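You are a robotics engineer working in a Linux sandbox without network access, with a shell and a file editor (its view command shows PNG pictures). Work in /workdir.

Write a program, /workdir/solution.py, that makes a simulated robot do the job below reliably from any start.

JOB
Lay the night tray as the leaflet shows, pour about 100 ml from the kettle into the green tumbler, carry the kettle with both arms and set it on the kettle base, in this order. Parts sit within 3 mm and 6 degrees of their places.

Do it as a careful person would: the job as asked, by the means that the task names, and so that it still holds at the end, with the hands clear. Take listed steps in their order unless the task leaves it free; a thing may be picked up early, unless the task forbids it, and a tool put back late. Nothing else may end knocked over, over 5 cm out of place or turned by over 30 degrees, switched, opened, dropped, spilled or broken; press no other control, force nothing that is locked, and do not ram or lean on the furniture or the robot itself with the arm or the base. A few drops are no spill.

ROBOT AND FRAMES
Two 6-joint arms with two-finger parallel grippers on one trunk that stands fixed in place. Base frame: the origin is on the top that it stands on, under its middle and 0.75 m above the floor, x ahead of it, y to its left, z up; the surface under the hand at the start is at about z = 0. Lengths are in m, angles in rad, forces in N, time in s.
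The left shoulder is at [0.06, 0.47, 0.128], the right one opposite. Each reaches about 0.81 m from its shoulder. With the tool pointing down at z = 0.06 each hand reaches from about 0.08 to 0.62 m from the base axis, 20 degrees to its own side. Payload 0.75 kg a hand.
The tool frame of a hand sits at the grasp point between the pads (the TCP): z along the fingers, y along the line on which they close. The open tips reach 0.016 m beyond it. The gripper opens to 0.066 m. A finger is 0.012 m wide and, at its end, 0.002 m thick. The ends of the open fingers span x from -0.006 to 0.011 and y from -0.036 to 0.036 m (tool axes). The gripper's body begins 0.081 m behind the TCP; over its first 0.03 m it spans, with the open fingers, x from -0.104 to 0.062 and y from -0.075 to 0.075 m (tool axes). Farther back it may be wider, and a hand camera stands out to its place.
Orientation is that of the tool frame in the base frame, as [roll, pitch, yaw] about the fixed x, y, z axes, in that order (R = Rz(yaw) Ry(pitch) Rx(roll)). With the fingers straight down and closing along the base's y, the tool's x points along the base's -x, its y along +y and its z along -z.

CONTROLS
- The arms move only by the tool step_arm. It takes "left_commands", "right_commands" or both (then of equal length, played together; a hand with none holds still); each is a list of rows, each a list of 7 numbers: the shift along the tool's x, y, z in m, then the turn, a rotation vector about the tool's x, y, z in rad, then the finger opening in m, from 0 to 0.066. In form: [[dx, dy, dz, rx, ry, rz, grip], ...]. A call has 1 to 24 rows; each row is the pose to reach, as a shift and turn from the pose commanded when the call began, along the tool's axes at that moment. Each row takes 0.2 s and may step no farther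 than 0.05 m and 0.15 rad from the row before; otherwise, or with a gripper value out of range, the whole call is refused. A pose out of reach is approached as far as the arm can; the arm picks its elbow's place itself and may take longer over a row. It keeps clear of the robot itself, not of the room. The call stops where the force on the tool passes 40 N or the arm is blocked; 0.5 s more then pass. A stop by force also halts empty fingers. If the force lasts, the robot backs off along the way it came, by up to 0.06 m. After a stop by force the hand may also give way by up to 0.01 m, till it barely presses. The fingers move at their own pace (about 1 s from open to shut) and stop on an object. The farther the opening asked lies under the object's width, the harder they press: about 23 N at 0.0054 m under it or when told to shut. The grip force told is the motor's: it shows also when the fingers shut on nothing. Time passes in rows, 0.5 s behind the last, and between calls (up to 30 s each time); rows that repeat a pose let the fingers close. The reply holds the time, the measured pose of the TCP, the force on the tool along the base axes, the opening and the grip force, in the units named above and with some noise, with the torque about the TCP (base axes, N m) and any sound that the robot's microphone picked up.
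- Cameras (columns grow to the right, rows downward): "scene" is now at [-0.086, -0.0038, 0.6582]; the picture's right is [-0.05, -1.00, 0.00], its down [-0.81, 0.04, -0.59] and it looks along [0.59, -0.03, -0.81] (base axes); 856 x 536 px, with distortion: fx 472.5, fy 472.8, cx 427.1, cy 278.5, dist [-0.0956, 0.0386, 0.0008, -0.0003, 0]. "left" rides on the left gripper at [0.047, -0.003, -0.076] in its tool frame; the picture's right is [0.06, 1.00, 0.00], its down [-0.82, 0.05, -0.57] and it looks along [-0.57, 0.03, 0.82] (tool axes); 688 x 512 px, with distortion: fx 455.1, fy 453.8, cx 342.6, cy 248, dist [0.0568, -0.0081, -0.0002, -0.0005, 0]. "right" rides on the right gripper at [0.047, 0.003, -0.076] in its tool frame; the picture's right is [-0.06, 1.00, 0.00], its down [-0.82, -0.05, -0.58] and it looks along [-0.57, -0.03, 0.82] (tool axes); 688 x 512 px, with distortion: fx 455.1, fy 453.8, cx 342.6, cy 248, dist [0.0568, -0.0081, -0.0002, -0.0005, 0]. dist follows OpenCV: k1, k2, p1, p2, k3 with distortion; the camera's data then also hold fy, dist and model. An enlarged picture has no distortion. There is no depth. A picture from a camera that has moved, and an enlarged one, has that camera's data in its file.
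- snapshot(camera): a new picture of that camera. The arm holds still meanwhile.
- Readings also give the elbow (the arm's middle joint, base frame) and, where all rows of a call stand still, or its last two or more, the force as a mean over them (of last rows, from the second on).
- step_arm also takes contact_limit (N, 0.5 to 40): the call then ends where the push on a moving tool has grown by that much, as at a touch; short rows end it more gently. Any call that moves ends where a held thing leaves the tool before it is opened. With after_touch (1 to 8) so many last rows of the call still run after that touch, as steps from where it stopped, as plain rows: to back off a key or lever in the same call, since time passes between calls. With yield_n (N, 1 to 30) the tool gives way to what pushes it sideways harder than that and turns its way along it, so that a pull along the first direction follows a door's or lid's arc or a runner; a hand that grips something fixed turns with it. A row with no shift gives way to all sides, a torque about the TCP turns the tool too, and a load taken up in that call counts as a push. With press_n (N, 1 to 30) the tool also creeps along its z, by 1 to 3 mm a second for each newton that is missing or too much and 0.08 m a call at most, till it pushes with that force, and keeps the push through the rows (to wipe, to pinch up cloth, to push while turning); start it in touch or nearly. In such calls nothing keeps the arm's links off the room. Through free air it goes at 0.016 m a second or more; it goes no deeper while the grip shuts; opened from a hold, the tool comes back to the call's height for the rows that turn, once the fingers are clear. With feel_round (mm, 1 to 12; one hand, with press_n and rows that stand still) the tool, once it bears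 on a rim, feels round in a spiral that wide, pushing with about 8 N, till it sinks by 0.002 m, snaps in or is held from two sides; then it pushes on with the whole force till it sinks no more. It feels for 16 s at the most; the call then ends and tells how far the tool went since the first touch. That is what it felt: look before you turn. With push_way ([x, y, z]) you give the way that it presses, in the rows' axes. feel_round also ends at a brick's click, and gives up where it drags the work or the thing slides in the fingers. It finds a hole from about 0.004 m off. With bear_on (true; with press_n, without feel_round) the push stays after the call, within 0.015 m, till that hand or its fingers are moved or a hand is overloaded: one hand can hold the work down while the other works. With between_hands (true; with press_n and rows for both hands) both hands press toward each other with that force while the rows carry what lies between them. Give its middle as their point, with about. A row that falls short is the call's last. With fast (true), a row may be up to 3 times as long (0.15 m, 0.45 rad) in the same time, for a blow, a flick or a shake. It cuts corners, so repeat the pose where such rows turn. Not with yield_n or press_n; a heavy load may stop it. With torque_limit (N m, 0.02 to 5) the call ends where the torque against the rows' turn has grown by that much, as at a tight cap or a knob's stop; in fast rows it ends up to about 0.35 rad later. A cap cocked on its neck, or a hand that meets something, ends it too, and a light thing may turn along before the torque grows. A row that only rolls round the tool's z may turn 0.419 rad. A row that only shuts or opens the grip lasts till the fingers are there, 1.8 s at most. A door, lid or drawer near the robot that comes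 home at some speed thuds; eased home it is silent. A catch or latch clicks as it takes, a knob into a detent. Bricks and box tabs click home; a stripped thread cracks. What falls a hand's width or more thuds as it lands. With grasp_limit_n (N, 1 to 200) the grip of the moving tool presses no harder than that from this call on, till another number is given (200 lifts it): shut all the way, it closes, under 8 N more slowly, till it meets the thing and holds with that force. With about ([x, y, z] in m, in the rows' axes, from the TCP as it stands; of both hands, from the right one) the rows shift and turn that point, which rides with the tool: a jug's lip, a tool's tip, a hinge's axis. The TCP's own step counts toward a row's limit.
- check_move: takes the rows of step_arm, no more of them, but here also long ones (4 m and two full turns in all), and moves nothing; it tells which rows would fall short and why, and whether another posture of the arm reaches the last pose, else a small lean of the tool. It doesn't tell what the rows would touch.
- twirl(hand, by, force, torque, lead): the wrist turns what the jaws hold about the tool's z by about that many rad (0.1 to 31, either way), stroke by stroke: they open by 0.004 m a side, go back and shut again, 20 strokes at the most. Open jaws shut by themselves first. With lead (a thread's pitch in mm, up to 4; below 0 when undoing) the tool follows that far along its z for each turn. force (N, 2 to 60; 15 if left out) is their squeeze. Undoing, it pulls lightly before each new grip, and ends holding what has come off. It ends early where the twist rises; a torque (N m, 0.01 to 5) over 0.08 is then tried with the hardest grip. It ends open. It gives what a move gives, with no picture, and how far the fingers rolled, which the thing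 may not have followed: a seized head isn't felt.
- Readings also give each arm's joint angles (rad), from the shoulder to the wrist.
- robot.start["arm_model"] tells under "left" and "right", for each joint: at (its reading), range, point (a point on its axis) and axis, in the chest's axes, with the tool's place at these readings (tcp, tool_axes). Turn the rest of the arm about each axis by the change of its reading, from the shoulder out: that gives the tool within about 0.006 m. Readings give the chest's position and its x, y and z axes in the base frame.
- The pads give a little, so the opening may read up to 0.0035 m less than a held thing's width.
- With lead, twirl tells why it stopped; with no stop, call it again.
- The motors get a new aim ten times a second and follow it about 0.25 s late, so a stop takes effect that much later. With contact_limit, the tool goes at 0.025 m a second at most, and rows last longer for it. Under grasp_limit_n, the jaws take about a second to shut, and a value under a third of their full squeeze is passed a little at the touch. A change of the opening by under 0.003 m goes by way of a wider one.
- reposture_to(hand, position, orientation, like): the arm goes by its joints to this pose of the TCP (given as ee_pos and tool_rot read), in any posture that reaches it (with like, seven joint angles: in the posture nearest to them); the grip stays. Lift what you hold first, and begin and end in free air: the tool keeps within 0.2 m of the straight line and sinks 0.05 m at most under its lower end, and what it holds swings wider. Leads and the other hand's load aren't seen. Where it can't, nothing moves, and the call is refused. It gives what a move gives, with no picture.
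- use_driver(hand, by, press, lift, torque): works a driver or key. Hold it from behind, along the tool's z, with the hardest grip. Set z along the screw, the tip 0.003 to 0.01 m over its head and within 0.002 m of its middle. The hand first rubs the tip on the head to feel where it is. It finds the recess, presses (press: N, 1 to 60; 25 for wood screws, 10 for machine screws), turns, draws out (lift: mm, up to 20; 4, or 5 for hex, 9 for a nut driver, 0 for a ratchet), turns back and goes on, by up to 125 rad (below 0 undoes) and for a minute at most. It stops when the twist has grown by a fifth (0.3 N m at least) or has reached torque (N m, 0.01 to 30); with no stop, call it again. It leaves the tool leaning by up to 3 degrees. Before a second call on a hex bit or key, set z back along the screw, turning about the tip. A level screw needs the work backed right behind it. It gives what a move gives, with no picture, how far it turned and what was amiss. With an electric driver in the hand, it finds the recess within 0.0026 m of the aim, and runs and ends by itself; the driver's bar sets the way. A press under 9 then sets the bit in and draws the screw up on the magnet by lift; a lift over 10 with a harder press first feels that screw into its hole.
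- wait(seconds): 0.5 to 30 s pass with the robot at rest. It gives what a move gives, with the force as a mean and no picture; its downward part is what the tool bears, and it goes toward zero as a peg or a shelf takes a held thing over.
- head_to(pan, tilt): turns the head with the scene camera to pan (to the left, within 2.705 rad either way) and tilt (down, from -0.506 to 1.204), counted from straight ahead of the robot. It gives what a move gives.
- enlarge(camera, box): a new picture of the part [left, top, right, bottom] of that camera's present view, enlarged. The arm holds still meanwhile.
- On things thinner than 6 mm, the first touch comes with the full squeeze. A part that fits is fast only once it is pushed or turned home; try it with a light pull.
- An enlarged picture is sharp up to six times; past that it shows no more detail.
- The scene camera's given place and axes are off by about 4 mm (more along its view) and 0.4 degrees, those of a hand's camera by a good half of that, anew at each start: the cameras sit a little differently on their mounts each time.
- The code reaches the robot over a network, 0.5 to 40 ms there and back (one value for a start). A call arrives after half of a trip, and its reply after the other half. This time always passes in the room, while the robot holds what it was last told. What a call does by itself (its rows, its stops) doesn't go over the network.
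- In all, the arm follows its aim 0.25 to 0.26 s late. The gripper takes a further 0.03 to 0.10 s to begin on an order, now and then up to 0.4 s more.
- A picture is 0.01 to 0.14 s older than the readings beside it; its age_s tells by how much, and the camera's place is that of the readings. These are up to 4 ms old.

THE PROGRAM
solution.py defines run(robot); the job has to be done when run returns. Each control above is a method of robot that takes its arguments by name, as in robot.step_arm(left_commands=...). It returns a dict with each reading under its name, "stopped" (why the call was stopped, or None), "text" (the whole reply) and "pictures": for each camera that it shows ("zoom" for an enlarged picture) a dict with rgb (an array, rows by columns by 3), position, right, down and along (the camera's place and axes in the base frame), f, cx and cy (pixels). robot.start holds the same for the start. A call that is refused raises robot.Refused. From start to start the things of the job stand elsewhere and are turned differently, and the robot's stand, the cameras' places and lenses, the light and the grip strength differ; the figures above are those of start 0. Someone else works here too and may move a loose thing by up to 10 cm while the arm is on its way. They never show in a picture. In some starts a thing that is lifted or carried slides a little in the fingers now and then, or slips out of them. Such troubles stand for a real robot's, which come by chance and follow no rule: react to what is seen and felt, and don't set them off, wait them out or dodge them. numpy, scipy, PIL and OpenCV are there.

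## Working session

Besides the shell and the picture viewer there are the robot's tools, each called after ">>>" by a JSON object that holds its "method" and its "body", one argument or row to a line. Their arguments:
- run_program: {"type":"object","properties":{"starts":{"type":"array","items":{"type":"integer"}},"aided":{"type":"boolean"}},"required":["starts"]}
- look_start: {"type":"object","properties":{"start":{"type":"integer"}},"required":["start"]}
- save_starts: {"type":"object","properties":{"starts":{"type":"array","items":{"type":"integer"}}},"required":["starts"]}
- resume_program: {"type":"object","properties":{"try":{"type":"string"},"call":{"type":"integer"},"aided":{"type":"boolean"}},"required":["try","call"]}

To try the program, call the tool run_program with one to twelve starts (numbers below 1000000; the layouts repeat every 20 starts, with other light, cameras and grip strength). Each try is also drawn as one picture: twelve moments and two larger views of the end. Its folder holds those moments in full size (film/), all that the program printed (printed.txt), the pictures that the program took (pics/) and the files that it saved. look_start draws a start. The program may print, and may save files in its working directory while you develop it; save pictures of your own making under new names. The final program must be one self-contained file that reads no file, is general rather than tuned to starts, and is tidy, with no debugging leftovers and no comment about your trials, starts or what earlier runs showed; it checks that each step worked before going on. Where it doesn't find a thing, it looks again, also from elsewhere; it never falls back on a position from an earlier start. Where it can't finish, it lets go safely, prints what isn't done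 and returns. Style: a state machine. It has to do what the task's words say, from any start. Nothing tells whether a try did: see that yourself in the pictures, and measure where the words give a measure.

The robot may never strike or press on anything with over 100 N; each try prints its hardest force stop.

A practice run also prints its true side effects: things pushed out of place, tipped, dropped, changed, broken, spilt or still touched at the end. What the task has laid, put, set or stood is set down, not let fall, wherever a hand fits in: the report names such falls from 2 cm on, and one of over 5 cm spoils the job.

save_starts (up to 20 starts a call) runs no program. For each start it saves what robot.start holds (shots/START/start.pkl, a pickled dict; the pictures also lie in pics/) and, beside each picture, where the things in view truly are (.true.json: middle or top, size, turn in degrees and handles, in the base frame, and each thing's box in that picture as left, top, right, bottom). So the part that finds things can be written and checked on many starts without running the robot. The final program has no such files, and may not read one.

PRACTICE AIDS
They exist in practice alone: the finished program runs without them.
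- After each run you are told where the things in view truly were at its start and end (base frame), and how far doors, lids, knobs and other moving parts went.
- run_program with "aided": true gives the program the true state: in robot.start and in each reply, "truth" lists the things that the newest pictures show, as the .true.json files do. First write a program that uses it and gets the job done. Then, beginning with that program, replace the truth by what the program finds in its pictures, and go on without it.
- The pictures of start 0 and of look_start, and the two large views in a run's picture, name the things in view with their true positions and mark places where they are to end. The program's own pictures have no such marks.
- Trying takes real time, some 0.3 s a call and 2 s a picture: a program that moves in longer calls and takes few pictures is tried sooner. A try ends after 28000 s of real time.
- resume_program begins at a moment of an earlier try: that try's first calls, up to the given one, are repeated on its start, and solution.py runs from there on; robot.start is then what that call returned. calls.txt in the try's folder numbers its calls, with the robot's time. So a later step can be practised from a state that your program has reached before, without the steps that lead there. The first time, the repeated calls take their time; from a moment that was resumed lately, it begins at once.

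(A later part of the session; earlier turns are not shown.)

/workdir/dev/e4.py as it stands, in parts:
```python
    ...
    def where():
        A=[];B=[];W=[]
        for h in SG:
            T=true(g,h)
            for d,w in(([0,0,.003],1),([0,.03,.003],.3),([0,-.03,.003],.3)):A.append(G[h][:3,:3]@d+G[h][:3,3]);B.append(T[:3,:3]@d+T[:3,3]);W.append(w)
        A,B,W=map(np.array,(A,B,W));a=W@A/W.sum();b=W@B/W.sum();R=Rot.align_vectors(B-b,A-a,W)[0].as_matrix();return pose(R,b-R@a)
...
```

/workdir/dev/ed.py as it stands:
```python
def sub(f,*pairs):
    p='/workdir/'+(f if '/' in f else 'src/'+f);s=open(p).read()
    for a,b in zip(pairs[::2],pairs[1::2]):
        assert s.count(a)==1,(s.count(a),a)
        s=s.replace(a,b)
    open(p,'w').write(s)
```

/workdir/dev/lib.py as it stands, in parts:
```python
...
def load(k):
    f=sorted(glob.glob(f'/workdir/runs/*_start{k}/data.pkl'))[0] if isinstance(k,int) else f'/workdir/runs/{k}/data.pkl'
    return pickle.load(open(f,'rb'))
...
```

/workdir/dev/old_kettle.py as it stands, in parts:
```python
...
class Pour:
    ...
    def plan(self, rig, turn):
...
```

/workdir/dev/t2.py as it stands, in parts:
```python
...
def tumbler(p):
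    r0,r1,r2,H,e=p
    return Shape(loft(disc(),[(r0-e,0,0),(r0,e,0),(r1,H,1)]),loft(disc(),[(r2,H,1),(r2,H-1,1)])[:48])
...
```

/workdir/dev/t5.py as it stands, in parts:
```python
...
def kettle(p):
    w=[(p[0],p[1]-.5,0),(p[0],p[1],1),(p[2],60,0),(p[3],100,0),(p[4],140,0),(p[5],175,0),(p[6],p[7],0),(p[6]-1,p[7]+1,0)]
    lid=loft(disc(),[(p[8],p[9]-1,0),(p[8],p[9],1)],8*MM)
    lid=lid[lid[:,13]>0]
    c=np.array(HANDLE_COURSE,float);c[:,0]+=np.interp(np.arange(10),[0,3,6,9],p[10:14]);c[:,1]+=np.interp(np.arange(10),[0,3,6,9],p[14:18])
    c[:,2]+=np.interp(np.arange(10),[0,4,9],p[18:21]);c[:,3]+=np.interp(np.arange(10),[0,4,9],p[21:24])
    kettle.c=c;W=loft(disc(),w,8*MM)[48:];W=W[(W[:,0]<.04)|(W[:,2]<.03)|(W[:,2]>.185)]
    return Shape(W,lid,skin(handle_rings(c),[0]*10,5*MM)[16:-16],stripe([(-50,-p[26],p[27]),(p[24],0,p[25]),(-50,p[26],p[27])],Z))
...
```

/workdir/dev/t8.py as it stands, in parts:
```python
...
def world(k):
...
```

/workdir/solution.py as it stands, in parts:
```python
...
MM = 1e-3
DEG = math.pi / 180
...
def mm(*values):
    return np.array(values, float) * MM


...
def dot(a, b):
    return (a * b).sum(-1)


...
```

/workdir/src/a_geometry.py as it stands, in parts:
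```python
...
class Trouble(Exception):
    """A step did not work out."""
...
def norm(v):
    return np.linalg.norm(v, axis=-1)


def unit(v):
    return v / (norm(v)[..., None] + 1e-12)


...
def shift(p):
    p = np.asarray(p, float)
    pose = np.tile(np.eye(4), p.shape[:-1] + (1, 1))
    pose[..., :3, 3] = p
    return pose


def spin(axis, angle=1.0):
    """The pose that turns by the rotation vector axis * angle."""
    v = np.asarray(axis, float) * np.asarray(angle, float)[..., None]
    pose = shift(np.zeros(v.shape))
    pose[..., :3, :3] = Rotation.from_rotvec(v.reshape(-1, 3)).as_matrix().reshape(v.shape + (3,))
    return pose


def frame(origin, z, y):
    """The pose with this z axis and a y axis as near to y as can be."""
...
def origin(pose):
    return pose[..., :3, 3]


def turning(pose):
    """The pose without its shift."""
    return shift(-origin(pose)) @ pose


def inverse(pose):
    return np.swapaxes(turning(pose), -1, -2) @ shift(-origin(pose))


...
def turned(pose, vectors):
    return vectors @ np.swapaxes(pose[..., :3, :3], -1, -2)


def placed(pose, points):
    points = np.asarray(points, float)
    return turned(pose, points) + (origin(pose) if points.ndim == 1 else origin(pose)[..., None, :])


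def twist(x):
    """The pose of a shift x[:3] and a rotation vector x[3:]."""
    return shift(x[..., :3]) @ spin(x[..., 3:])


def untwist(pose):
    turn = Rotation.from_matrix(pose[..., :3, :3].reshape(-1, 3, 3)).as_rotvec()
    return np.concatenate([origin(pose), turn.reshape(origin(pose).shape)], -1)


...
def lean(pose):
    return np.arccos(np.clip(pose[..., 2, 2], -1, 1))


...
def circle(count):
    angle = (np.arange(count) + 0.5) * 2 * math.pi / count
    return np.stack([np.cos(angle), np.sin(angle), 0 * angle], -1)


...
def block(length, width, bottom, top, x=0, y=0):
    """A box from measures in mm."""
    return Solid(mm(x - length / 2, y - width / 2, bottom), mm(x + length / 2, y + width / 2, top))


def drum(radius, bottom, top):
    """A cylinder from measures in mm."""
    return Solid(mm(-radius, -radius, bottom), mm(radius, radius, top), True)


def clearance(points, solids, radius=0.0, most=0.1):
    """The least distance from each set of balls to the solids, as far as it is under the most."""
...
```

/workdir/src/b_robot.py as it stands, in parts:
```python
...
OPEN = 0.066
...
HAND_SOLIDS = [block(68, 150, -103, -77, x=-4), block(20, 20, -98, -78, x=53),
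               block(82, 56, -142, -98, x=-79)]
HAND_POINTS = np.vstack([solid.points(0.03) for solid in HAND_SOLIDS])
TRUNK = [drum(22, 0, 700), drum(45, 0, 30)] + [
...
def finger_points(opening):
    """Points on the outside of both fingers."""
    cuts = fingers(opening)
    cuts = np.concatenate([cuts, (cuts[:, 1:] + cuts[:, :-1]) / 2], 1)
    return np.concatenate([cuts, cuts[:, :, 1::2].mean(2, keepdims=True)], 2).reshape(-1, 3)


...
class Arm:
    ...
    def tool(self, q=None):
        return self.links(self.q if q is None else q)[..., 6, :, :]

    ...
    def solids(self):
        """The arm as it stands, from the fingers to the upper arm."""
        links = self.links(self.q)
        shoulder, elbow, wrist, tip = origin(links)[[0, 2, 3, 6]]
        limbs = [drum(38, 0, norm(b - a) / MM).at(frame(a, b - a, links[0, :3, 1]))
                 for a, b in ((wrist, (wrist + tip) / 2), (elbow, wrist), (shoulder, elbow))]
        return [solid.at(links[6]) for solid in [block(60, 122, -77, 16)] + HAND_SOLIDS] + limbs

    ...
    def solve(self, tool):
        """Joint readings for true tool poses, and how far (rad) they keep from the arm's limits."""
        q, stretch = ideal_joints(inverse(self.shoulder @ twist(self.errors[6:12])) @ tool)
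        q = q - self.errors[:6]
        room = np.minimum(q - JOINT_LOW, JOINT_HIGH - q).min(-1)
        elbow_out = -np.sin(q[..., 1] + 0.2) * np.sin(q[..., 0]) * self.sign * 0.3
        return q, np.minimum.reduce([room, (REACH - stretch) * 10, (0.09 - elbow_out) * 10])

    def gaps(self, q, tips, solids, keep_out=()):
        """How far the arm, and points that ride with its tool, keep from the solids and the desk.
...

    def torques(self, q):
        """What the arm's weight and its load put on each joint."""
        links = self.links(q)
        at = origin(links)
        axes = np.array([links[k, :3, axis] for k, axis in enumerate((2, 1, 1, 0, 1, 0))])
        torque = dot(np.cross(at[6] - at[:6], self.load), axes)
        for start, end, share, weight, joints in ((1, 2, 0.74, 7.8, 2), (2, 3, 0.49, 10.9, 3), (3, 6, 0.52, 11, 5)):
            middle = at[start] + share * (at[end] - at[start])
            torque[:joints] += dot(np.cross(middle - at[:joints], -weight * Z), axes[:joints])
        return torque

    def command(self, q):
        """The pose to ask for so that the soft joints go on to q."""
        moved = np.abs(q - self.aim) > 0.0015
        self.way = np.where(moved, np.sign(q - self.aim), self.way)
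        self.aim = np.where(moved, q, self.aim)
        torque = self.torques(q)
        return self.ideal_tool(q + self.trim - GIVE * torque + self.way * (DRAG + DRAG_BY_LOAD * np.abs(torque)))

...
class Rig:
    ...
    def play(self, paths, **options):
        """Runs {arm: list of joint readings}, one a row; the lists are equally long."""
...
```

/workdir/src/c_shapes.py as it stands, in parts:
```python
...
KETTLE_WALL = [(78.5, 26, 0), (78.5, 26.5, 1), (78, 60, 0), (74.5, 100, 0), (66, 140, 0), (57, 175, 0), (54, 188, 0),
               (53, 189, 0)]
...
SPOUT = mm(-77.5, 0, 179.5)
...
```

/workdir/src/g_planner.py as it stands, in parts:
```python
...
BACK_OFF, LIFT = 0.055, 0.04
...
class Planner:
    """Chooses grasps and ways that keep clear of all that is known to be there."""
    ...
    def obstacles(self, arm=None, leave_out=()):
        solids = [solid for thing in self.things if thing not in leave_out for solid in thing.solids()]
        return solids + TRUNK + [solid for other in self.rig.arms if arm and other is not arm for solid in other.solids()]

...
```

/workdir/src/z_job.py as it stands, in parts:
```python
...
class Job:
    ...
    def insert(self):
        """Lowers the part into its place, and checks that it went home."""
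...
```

View /workdir/v/a.png

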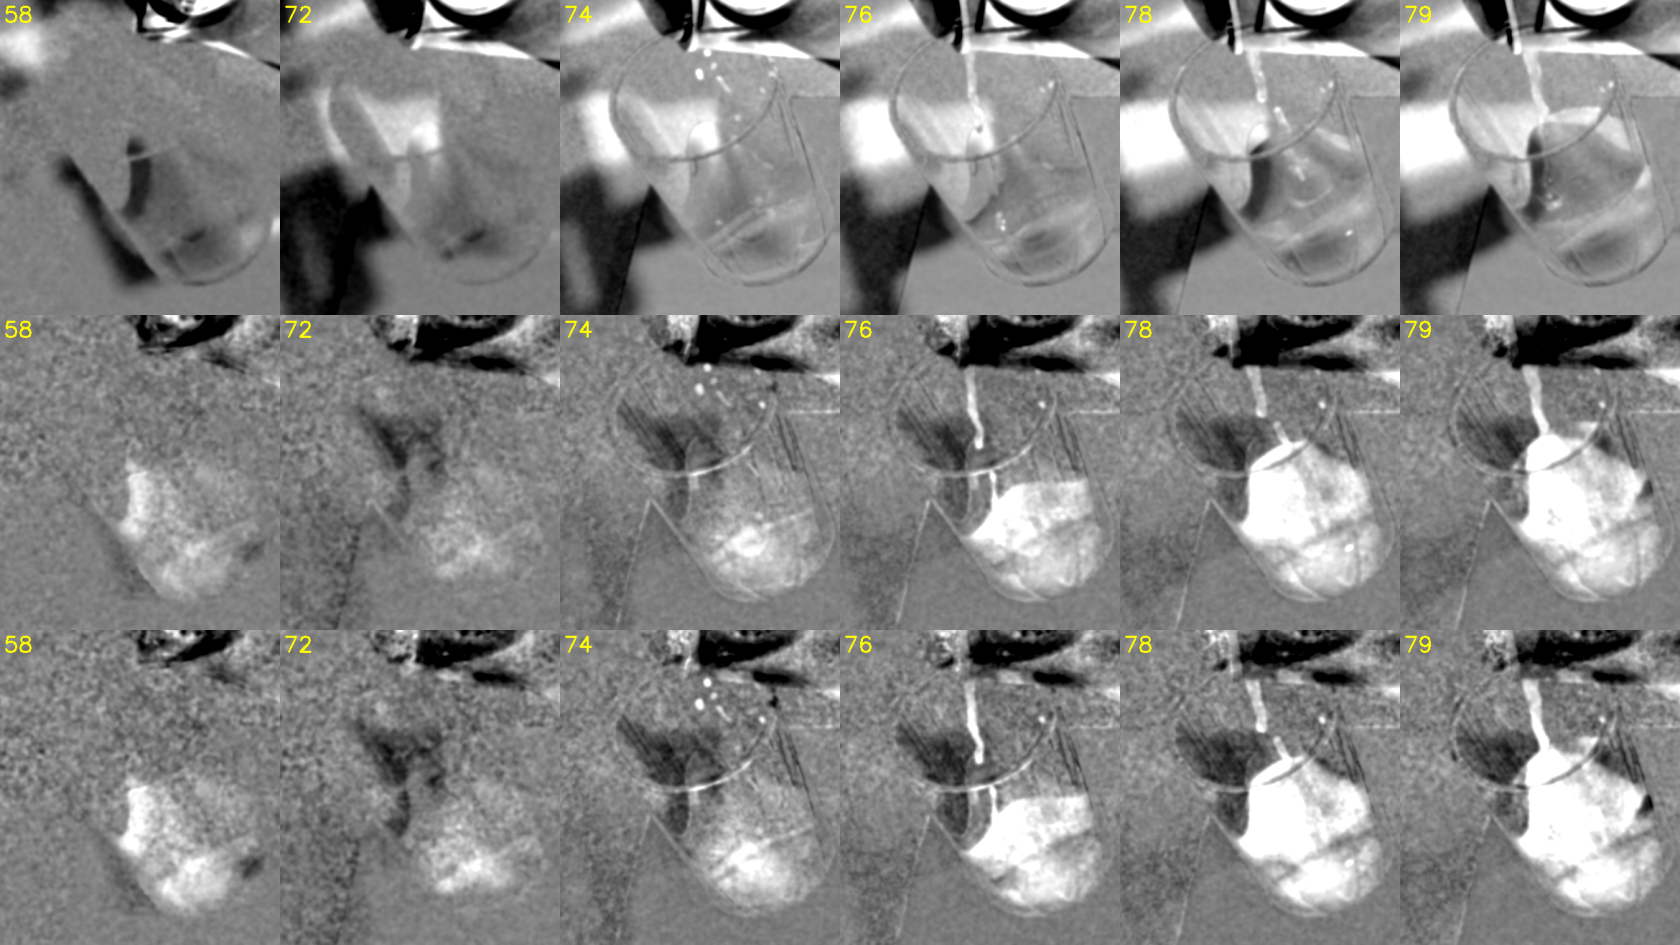

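```bash
cd /workdir
python - <<'E'
import sys;sys.path.insert(0,'dev')
from ed import sub
sub('src/b_robot.py','''    def torques(self, q):
        """What the arm's weight and its load put on each joint."""
        links = self.links(q)
        at = origin(links)
        axes = np.array([links[k, :3, axis] for k, axis in enumerate((2, 1, 1, 0, 1, 0))])
        torque = dot(np.cross(at[6] - at[:6], self.load), axes)
        for start, end, share, weight, joints in ((1, 2, 0.74, 7.8, 2), (2, 3, 0.49, 10.9, 3), (3, 6, 0.52, 11, 5)):
            middle = at[start] + share * (at[end] - at[start])
            torque[:joints] += dot(np.cross(middle - at[:joints], -weight * Z), axes[:joints])
        return torque
''','''    def torques(self, q, load):
        """What the arm's weight and a load on its tool put on each joint."""
        links = np.moveaxis(self.links(q), -3, 0)
        at = origin(links)
        axes = np.array([links[k, ..., :3, axis] for k, axis in enumerate((2, 1, 1, 0, 1, 0))])
        torque = dot(np.cross(at[6] - at[:6], load), axes)
        for start, end, share, weight, joints in ((1, 2, 0.74, 7.8, 2), (2, 3, 0.49, 10.9, 3), (3, 6, 0.52, 11, 5)):
            middle = at[start] + share * (at[end] - at[start])
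            torque[:joints] += dot(np.cross(middle - at[:joints], -weight * Z), axes[:joints])
        return np.moveaxis(torque, 0, -1)
''','torque = self.torques(q)\n','torque = self.torques(q, self.load)\n')
E
cat > src/i_kettle.py <<'E'

# ---------------------------------------------------------------------------------- carrying the kettle

KETTLE_MIDDLE, KETTLE_WEIGHT = mm(3, 0, 80), 10.5
KETTLE_POINTS = np.vstack([circle(24) * np.interp(z, *np.array(KETTLE_WALL).T[1::-1]) * MM + z * MM * Z
                           for z in np.linspace(15, 189, 10)] + [SPOUT, mm(-66, 0, 162), mm(0, 0, 15), mm(122, 0, 60)])
# Places on the handle, and the way that it runs there. The left hand takes the top, the right one the lower part.
HANDLE_PLACES = {"left": [(mm(68, 0, 188), X)],
                 "right": [(mm(118, 0, 100), unit(mm(-12, 0, -99))), (mm(113, 0, 80), unit(mm(-33, 0, -94)))]}
# For each hand: swings about the handle and pitches (degrees), and the share of the tilt that its pads let pass.
GRIP_CHOICES = {"left": (range(-10, 11, 10), range(-50, 11, 10), np.arange(0, 0.7, 0.15)),
                "right": (range(-40, 41, 10), range(-50, 11, 10), np.arange(0.15, 1.0, 0.15))}
MOST_TORQUE = 14.8  # that a shoulder still lifts well

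# A stage of the course is the kettle's tilt in degrees; the stages below 0 lift it straight off its base.
ON_BASE, LIFTED, READY, FIRST_POUR, LAST_POUR = -10, 0, 40, 48, 84
STAGES = np.r_[ON_BASE, LIFTED:LAST_POUR + 1:4]


class Course:
    """The kettle's way from its base until it pours into a tumbler, as low as the things on the desk allow."""

    def __init__(self, rest, rim, turn, solids):
        self.turn = turn
        share = np.clip(STAGES / READY, 0, 1)
        share -= 0.1 * np.sin(2 * math.pi * share)
        facing = spin(Z, turn * share) @ turning(rest)
        poses = facing @ spin(Y, -np.maximum(STAGES, 0) * DEG)
        poured = shift(rim + 0.008 * facing[:, :3, 0]) @ poses @ shift(-SPOUT)
        start, ready = placed(rest, KETTLE_MIDDLE), placed(poured[STAGES == READY][0], KETTLE_MIDDLE)
        carried = shift(start + share[:, None] * (ready - start) * [1, 1, 0]) @ poses @ shift(-KETTLE_MIDDLE)
        poses = np.where(STAGES[:, None, None] < READY, carried, poured)
        rises = np.arange(0.022, 0.2, 0.004)
        points = placed(shift(rises[:, None, None] * Z) @ poses, KETTLE_POINTS)
        is_free = (clearance(points, solids, most=0.03) > 0.02) & (points[..., 2].min(-1) > 0.03)
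        heights = poses[:, 2, 3] + np.where(is_free, 0, rises[:, None]).max(0) + 0.004
        heights = np.maximum(heights, poses[:, 2, 3] + rises[0])
        middles = heights + turned(poses, KETTLE_MIDDLE)[:, 2]
        is_carried = STAGES <= READY
        eased = (middles[is_carried] - 0.005 * np.abs(STAGES[:, None] - STAGES[is_carried])).max(1)
        poses[2:, 2, 3] = (heights + np.maximum(eased - middles, 0))[2:]
        poses[:2] = rest, shift(0.025 * Z) @ rest
        self.knots = poses @ shift(KETTLE_MIDDLE)

    def pose(self, stage):
        place = np.interp(stage, STAGES, np.arange(len(STAGES)))
        k = np.minimum(place.astype(int), len(STAGES) - 2)
        way = untwist(inverse(self.knots[k]) @ self.knots[k + 1])
        return self.knots[k] @ twist((place - k)[..., None] * way) @ shift(-KETTLE_MIDDLE)


def pivoted(grip, pivot, stage):
    """A hand's pose on the kettle. The pads let the handle pivot, so the hand need not tilt all the way."""
    return grip @ spin(Y, pivot * np.maximum(stage, 0) * DEG)


def hand_loads(kettle, upper, lower):
    """What the kettle puts on two points of its handle."""
    span, weight = turned(kettle, lower - upper), -KETTLE_WEIGHT * Z
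    moment = np.cross(turned(kettle, KETTLE_MIDDLE - upper), weight)
    on_lower = (np.cross(moment, span) + 0.5 * dot(weight, span)[..., None] * span) / dot(span, span)[..., None]
    return weight - on_lower, on_lower


def handle_grips(side, kettle):
    """The grips that a hand can have without touching more than the handle: poses, pivots and costs."""
    rows = []
    for (point, along), swing, pitch, pivot, flip in itertools.product(HANDLE_PLACES[side], *GRIP_CHOICES[side], (0, 1)):
        across = turned(spin(along, swing * DEG), Y)
        pose = frame(point, np.cross(across, along), across) @ spin(Y, pitch * DEG) @ spin(Z, math.pi * flip)
        rows.append((pose, -pivot if flip else pivot, 0.8 * pivot + (swing / 35) ** 2 + 10 * point[2]))
    poses, pivots, costs = map(np.array, zip(*rows))
    held = pivoted(poses, pivots, np.array([[0], [READY], [LAST_POUR]]))
    is_clear = ((clearance(placed(held, finger_points(0.045)), kettle.body[:-2]) > -0.003)
                & (clearance(placed(held, HAND_POINTS), kettle.body) > 0.008)).all(0)
    return poses[is_clear], pivots[is_clear], costs[is_clear]


def best_grips(arm, grips, course, load, solids, sight):
    """The few grips with which an arm follows a course best, as (cost, pose, pivot, tool poses)."""
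    poses, pivots, costs = grips
    stages = np.r_[ON_BASE, STAGES[::2], LAST_POUR]
    tools = course.pose(stages) @ pivoted(poses[:, None], pivots[:, None], stages)
    tools[:, 0] = tools[:, 0] @ shift(-0.045 * Z)
    q, room = arm.solve(tools)
    room = np.minimum(room.min(1), 0.8 - np.abs(np.diff(q, axis=1)).max((1, 2)))
    chosen = np.flatnonzero(room > 0)
    torque = arm.torques(q[chosen], load(course.pose(stages)))[:, 1:, 1].max(1, initial=0)
    costs = costs[chosen] + 0.06 / (room[chosen] + 0.03) + np.exp(1.2 * (torque - MOST_TORQUE))
    found = []
    for cost, k in sorted(zip(costs[torque < MOST_TORQUE + 1], chosen[torque < MOST_TORQUE + 1]))[:40]:
        gap = arm.gaps(q[k], finger_points(OPEN), solids).min()
        if gap > 0.008 and arm.gaps(q[k, stages > 60], finger_points(OPEN), [sight]).min() > 0:
            found.append((cost + 0.015 / gap, poses[k], pivots[k], tools[k]))
    return sorted(found, key=lambda grip: grip[0])[:8]


def plan_pour(rig, kettle, tumbler, solids, eye):
    """The best course and pair of grips that leave the head a view of the water."""
    rim, water = placed(tumbler.pose, mm(0, 0, 110)), placed(tumbler.pose, mm(0, 0, 55))
    sight = drum(12, 30, 400).at(frame(water, eye - water, Y))
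    grips, plans = [handle_grips(arm.side, kettle) for arm in rig.arms], []
    upper, lower = HANDLE_PLACES["left"][0][0], HANDLE_PLACES["right"][-1][0]
    for turn in np.arange(-30, 61, 10) * DEG:
        course = Course(kettle.pose, rim, turn, solids)
        view = clearance(placed(course.pose(np.arange(64, LAST_POUR, 6)), KETTLE_POINTS), [sight], most=0.02).min()
        if view < 0 or clearance(placed(course.pose(np.arange(2, LAST_POUR, 2)), KETTLE_POINTS), solids).min() < 0.012:
            continue
        lefts, rights = (best_grips(arm, grips[k], course, lambda poses: hand_loads(poses, upper, lower)[k], solids, sight)
                         for k, arm in enumerate(rig.arms))
        for left, right in itertools.product(lefts, rights):
            apart = clearance(placed(inverse(left[3]) @ right[3], np.vstack([finger_points(OPEN), HAND_POINTS])), HAND_HULL)
            if apart.min() > 0.012:
                plans.append((left[0] + right[0] - 40 * view + 0.3 * abs(turn), course, left[1:3], right[1:3]))
    if not plans:
        raise Trouble("no way to pour with both hands")
    return min(plans, key=lambda plan: plan[0])[1:]


class Carrier:
    """Moves the kettle along its course with both hands, and keeps the soft arms from sagging under it."""

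    def __init__(self, rig, course, *grips):
        self.rig, self.course = rig, course
        self.grips, self.pivots = map(np.array, zip(*grips))
        self.offsets = np.zeros((2, 3))
        self.stage, self.share = ON_BASE, 0.0

    def tools(self, stage):
        return self.course.pose(np.float64(stage)) @ pivoted(self.grips, self.pivots, stage)

    def move(self, stage, share=1.0, gain=0.6, step=0.008):
        """Goes to a stage, bearing this share of the weight, and learns from where the hands come to rest."""
        count = 1 + int(norm(origin(self.tools(stage)) - origin(self.tools(self.stage))).max() / step)
        tools = np.array([self.tools(between) for between in np.linspace(self.stage, stage, count + 1)[1:]])
        paths, loads = {}, hand_loads(self.course.pose(np.float64(stage)), *origin(self.grips))
        for k, arm in enumerate(self.rig.arms):
            paths[arm], room = arm.solve(shift(self.offsets[k]) @ tools[:, k])
            arm.load = share * loads[k]
        self.stage, self.share = stage, share
        self.rig.play(paths)
        self.offsets = (self.offsets + gain * self.misses()).clip(-0.02, 0.02)

    def misses(self):
        """How far each hand is from its place, without the part that only stretches the handle."""
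        wanted = origin(self.tools(self.stage))
        misses = wanted - [origin(arm.tool()) for arm in self.rig.arms]
        along = unit(wanted[1] - wanted[0])
        return misses - np.outer([-0.5, 0.5], along * ((misses[1] - misses[0]) @ along))

    def felt(self):
        """The kettle's pose as the hands tell it."""
        wanted = origin(self.tools(self.stage))
        hands = wanted - self.misses()
        swing = np.cross(unit(wanted[1] - wanted[0]), unit(hands[1] - hands[0]))
        return shift(hands.mean(0)) @ spin(swing) @ shift(-wanted.mean(0)) @ self.course.pose(np.float64(self.stage))
E
python - <<'E'
import sys;sys.path.insert(0,'dev')
from ed import sub
sub('src/b_robot.py','''HAND_POINTS = np.vstack''','''HAND_HULL = [block(60, 122, -77, 16)] + HAND_SOLIDS
HAND_POINTS = np.vstack''','for solid in [block(60, 122, -77, 16)] + HAND_SOLIDS]','for solid in HAND_HULL]')
E
cat > dev/t10.py <<'E'
# kettle planner on the 20 layouts
from t8 import *
import lib
def laid(k):
    rig,things=world(k);tray=things[2]
    for p in things[4:]:p.pose=tray.pose@p.place
    return rig,things
EYE=np.array([-.086,0,.658])
if __name__=='__main__':
  for k in [int(a) for a in sys.argv[1:]] or range(20):
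    rig,things=laid(k);P=Planner(rig,things);kettle,tumbler=things[3],things[8];t0=time.time()
    solids=P.obstacles(None,[kettle])
    line=f'{k} K{origin(kettle.pose)[:2].round(2)} T{origin(tumbler.pose)[:2].round(2)} '
    try:course,*grips=plan_pour(rig,kettle,tumbler,solids,EYE)
    except Trouble as e:print(line,e,round(time.time()-t0));continue
    c=Carrier(rig,course,*grips);line+=f'turn{course.turn/DEG:.0f} '
    T=np.array([c.tools(s) for s in STAGES]);L=hand_loads(course.pose(STAGES),*origin(c.grips))
    for i,a in enumerate(rig.arms):
        q,room=a.solve(T[:,i]);tq=a.torques(q,L[i])[:,1]
        line+=f"| {a.side[0]} z{c.grips[i,2,3]*1e3:.0f} sw{np.arcsin(c.grips[i,1,2])/DEG:.0f} pv{c.pivots[i]:.2f} dn{lean(T[0,i])/DEG-90:.0f}>{lean(T[-2,i])/DEG-90:.0f} room{room.min():.2f} tq{tq[0]:.1f},{tq[1:12].max():.1f},{tq[-2]:.1f} gap{a.gaps(q,finger_points(OPEN),solids).min()*1e3:.0f} "
    print(line,'h',((placed(course.pose(np.array([40,60,72,84.])),SPOUT)[:,2]-.115)*1e3).round(),'top',round(course.knots[:12,2,3].max()-.08,3),round(time.time()-t0),flush=True)
E
python dev/t10.py
```

```text
0 K[0.48 0.28] T[0.26 0.25] turn10 | l z188 sw10 pv0.00 dn80>10 room0.19 tq13.2,13.1,2.3 gap69 | r z80 sw17 pv-0.90 dn12>16 room0.05 tq15.7,15.5,14.8 gap32  h [98. 50. 22. 22.] top 0.109 2
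1 K[0.48 0.23] T[0.22 0.19] turn10 | l z188 sw0 pv0.15 dn70>2 room0.17 tq15.0,14.9,2.6 gap63 | r z100 sw9 pv-0.75 dn23>42 room0.28 tq13.7,13.4,14.5 gap36  h [106.  58.  22.  22.] top 0.117 2
2 K[0.48 0.18] T[0.27 0.15] turn20 | l z188 sw10 pv0.45 dn76>36 room0.21 tq15.0,14.9,5.2 gap60 | r z80 sw17 pv-0.60 dn12>39 room0.29 tq13.9,13.6,13.1 gap30  h [102.  38.  22.  22.] top 0.112 3
3 K[0.48 0.18] T[0.27 0.14] turn0 | l z188 sw10 pv0.00 dn76>-0 room0.21 tq15.0,14.9,5.2 gap59 | r z80 sw6 pv-0.60 dn31>61 room0.28 tq14.2,14.0,13.0 gap49  h [110.  62.  30.  22.] top 0.135 2
4 K[0.48 0.28] T[0.26 0.25] turn10 | l z188 sw10 pv0.00 dn80>10 room0.19 tq13.3,13.2,2.3 gap69 | r z80 sw17 pv-0.90 dn12>16 room0.04 tq15.7,15.5,14.7 gap31  h [102.  54.  22.  22.] top 0.112 2
5 K[0.43 0.13] T[0.21 0.09] turn40 | l z188 sw0 pv0.15 dn70>2 room0.15 tq14.9,14.8,5.5 gap60 | r z80 sw17 pv-0.30 dn12>60 room0.36 tq12.2,11.9,13.0 gap30  h [90. 26. 22. 22.] top 0.1 3
6 K[0.48 0.23] T[0.26 0.2 ] turn10 | l z188 sw10 pv0.00 dn76>-0 room0.17 tq14.7,14.6,3.0 gap66 | r z100 sw20 pv-0.75 dn4>21 room0.16 tq13.4,13.2,14.6 gap34  h [102.  54.  22.  22.] top 0.113 3
7 K[0.48 0.28] T[0.29 0.23] turn10 | l z188 sw0 pv0.00 dn70>-10 room0.23 tq13.3,13.3,4.4 gap68 | r z80 sw19 pv-0.60 dn2>30 room0.08 tq15.6,15.4,14.8 gap17  h [102.  38.  22.  22.] top 0.129 2
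8 K[0.48 0.23] T[0.28 0.2 ] turn10 | l z188 sw10 pv0.00 dn76>-0 room0.20 tq13.9,13.8,3.8 gap66 | r z80 sw17 pv-0.60 dn12>39 room0.14 tq14.8,14.6,14.1 gap30  h [98. 42. 22. 22.] top 0.111 4
9 K[0.48 0.28] T[0.26 0.24] turn10 | l z188 sw10 pv0.00 dn80>10 room0.21 tq13.3,13.2,2.5 gap69 | r z80 sw17 pv-0.90 dn12>16 room0.07 tq15.8,15.6,14.4 gap28  h [102.  54.  22.  22.] top 0.113 2
10 K[0.43 0.19] T[0.19 0.15] turn30 | l z188 sw10 pv0.00 dn76>-0 room0.16 tq13.6,13.4,3.8 gap68 | r z80 sw8 pv-0.75 dn21>40 room0.31 tq13.3,13.1,13.2 gap26  h [86. 22. 22. 22.] top 0.096 2
11 K[0.48 0.19] T[0.15 0.15] turn30 | l z188 sw10 pv0.00 dn76>-0 room0.12 tq15.0,14.9,3.4 gap60 | r z80 sw17 pv-0.30 dn12>60 room0.26 tq13.9,13.6,13.3 gap29  h [53. 22. 22. 22.] top 0.115 2
12 K[0.48 0.19] T[0.26 0.13] turn0 | l z188 sw10 pv0.00 dn76>-0 room0.21 tq15.8,15.7,4.6 gap60 | r z100 sw9 pv-0.60 dn23>54 room0.33 tq12.8,12.5,13.4 gap36  h [110.  62.  30.  22.] top 0.135 3
13 K[0.48 0.18] T[0.27 0.15] turn20 | l z188 sw10 pv0.45 dn76>36 room0.20 tq15.0,14.9,4.9 gap59 | r z80 sw17 pv-0.60 dn12>39 room0.29 tq13.8,13.6,13.1 gap30  h [102.  38.  22.  22.] top 0.112 3
14 K[0.48 0.28] T[0.26 0.24] turn10 | l z188 sw10 pv0.00 dn80>10 room0.21 tq13.3,13.2,2.5 gap69 | r z80 sw17 pv-0.90 dn12>16 room0.07 tq15.8,15.6,14.5 gap28  h [106.  58.  26.  22.] top 0.117 2
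15 K[0.48 0.19] T[0.24 0.15] turn20 | l z188 sw10 pv0.45 dn76>36 room0.22 tq15.0,14.9,4.6 gap60 | r z80 sw17 pv-0.45 dn12>50 room0.27 tq13.9,13.6,13.2 gap29  h [102.  38.  22.  22.] top 0.112 3
16 K[0.43 0.14] T[0.18 0.08] turn50 | l z188 sw0 pv0.45 dn70>26 room0.25 tq14.8,14.7,5.9 gap60 | r z80 sw17 pv-0.45 dn12>50 room0.38 tq12.2,11.9,13.1 gap30  h [98. 30. 22. 22.] top 0.108 3
17 K[0.48 0.28] T[0.26 0.24] turn10 | l z188 sw10 pv0.00 dn80>10 room0.21 tq13.2,13.2,2.6 gap69 | r z80 sw17 pv-0.90 dn12>16 room0.06 tq15.7,15.5,14.4 gap31  h [102.  54.  22.  22.] top 0.112 2
18 K[0.48 0.28] T[0.21 0.24] turn20 | l z188 sw0 pv-0.60 dn90>58 room0.07 tq14.0,14.0,3.1 gap62 | r z80 sw17 pv-0.75 dn12>28 room0.07 tq15.8,15.6,15.0 gap28  h [106.  58.  22.  22.] top 0.117 1
19 K[0.48 0.23] T[0.24 0.18] turn20 | l z188 sw0 pv0.15 dn70>2 room0.17 tq15.0,14.9,2.8 gap63 | r z100 sw20 pv-0.75 dn4>21 room0.29 tq13.4,13.2,14.6 gap34  h [102.  38.  22.  22.] top 0.113 2
```

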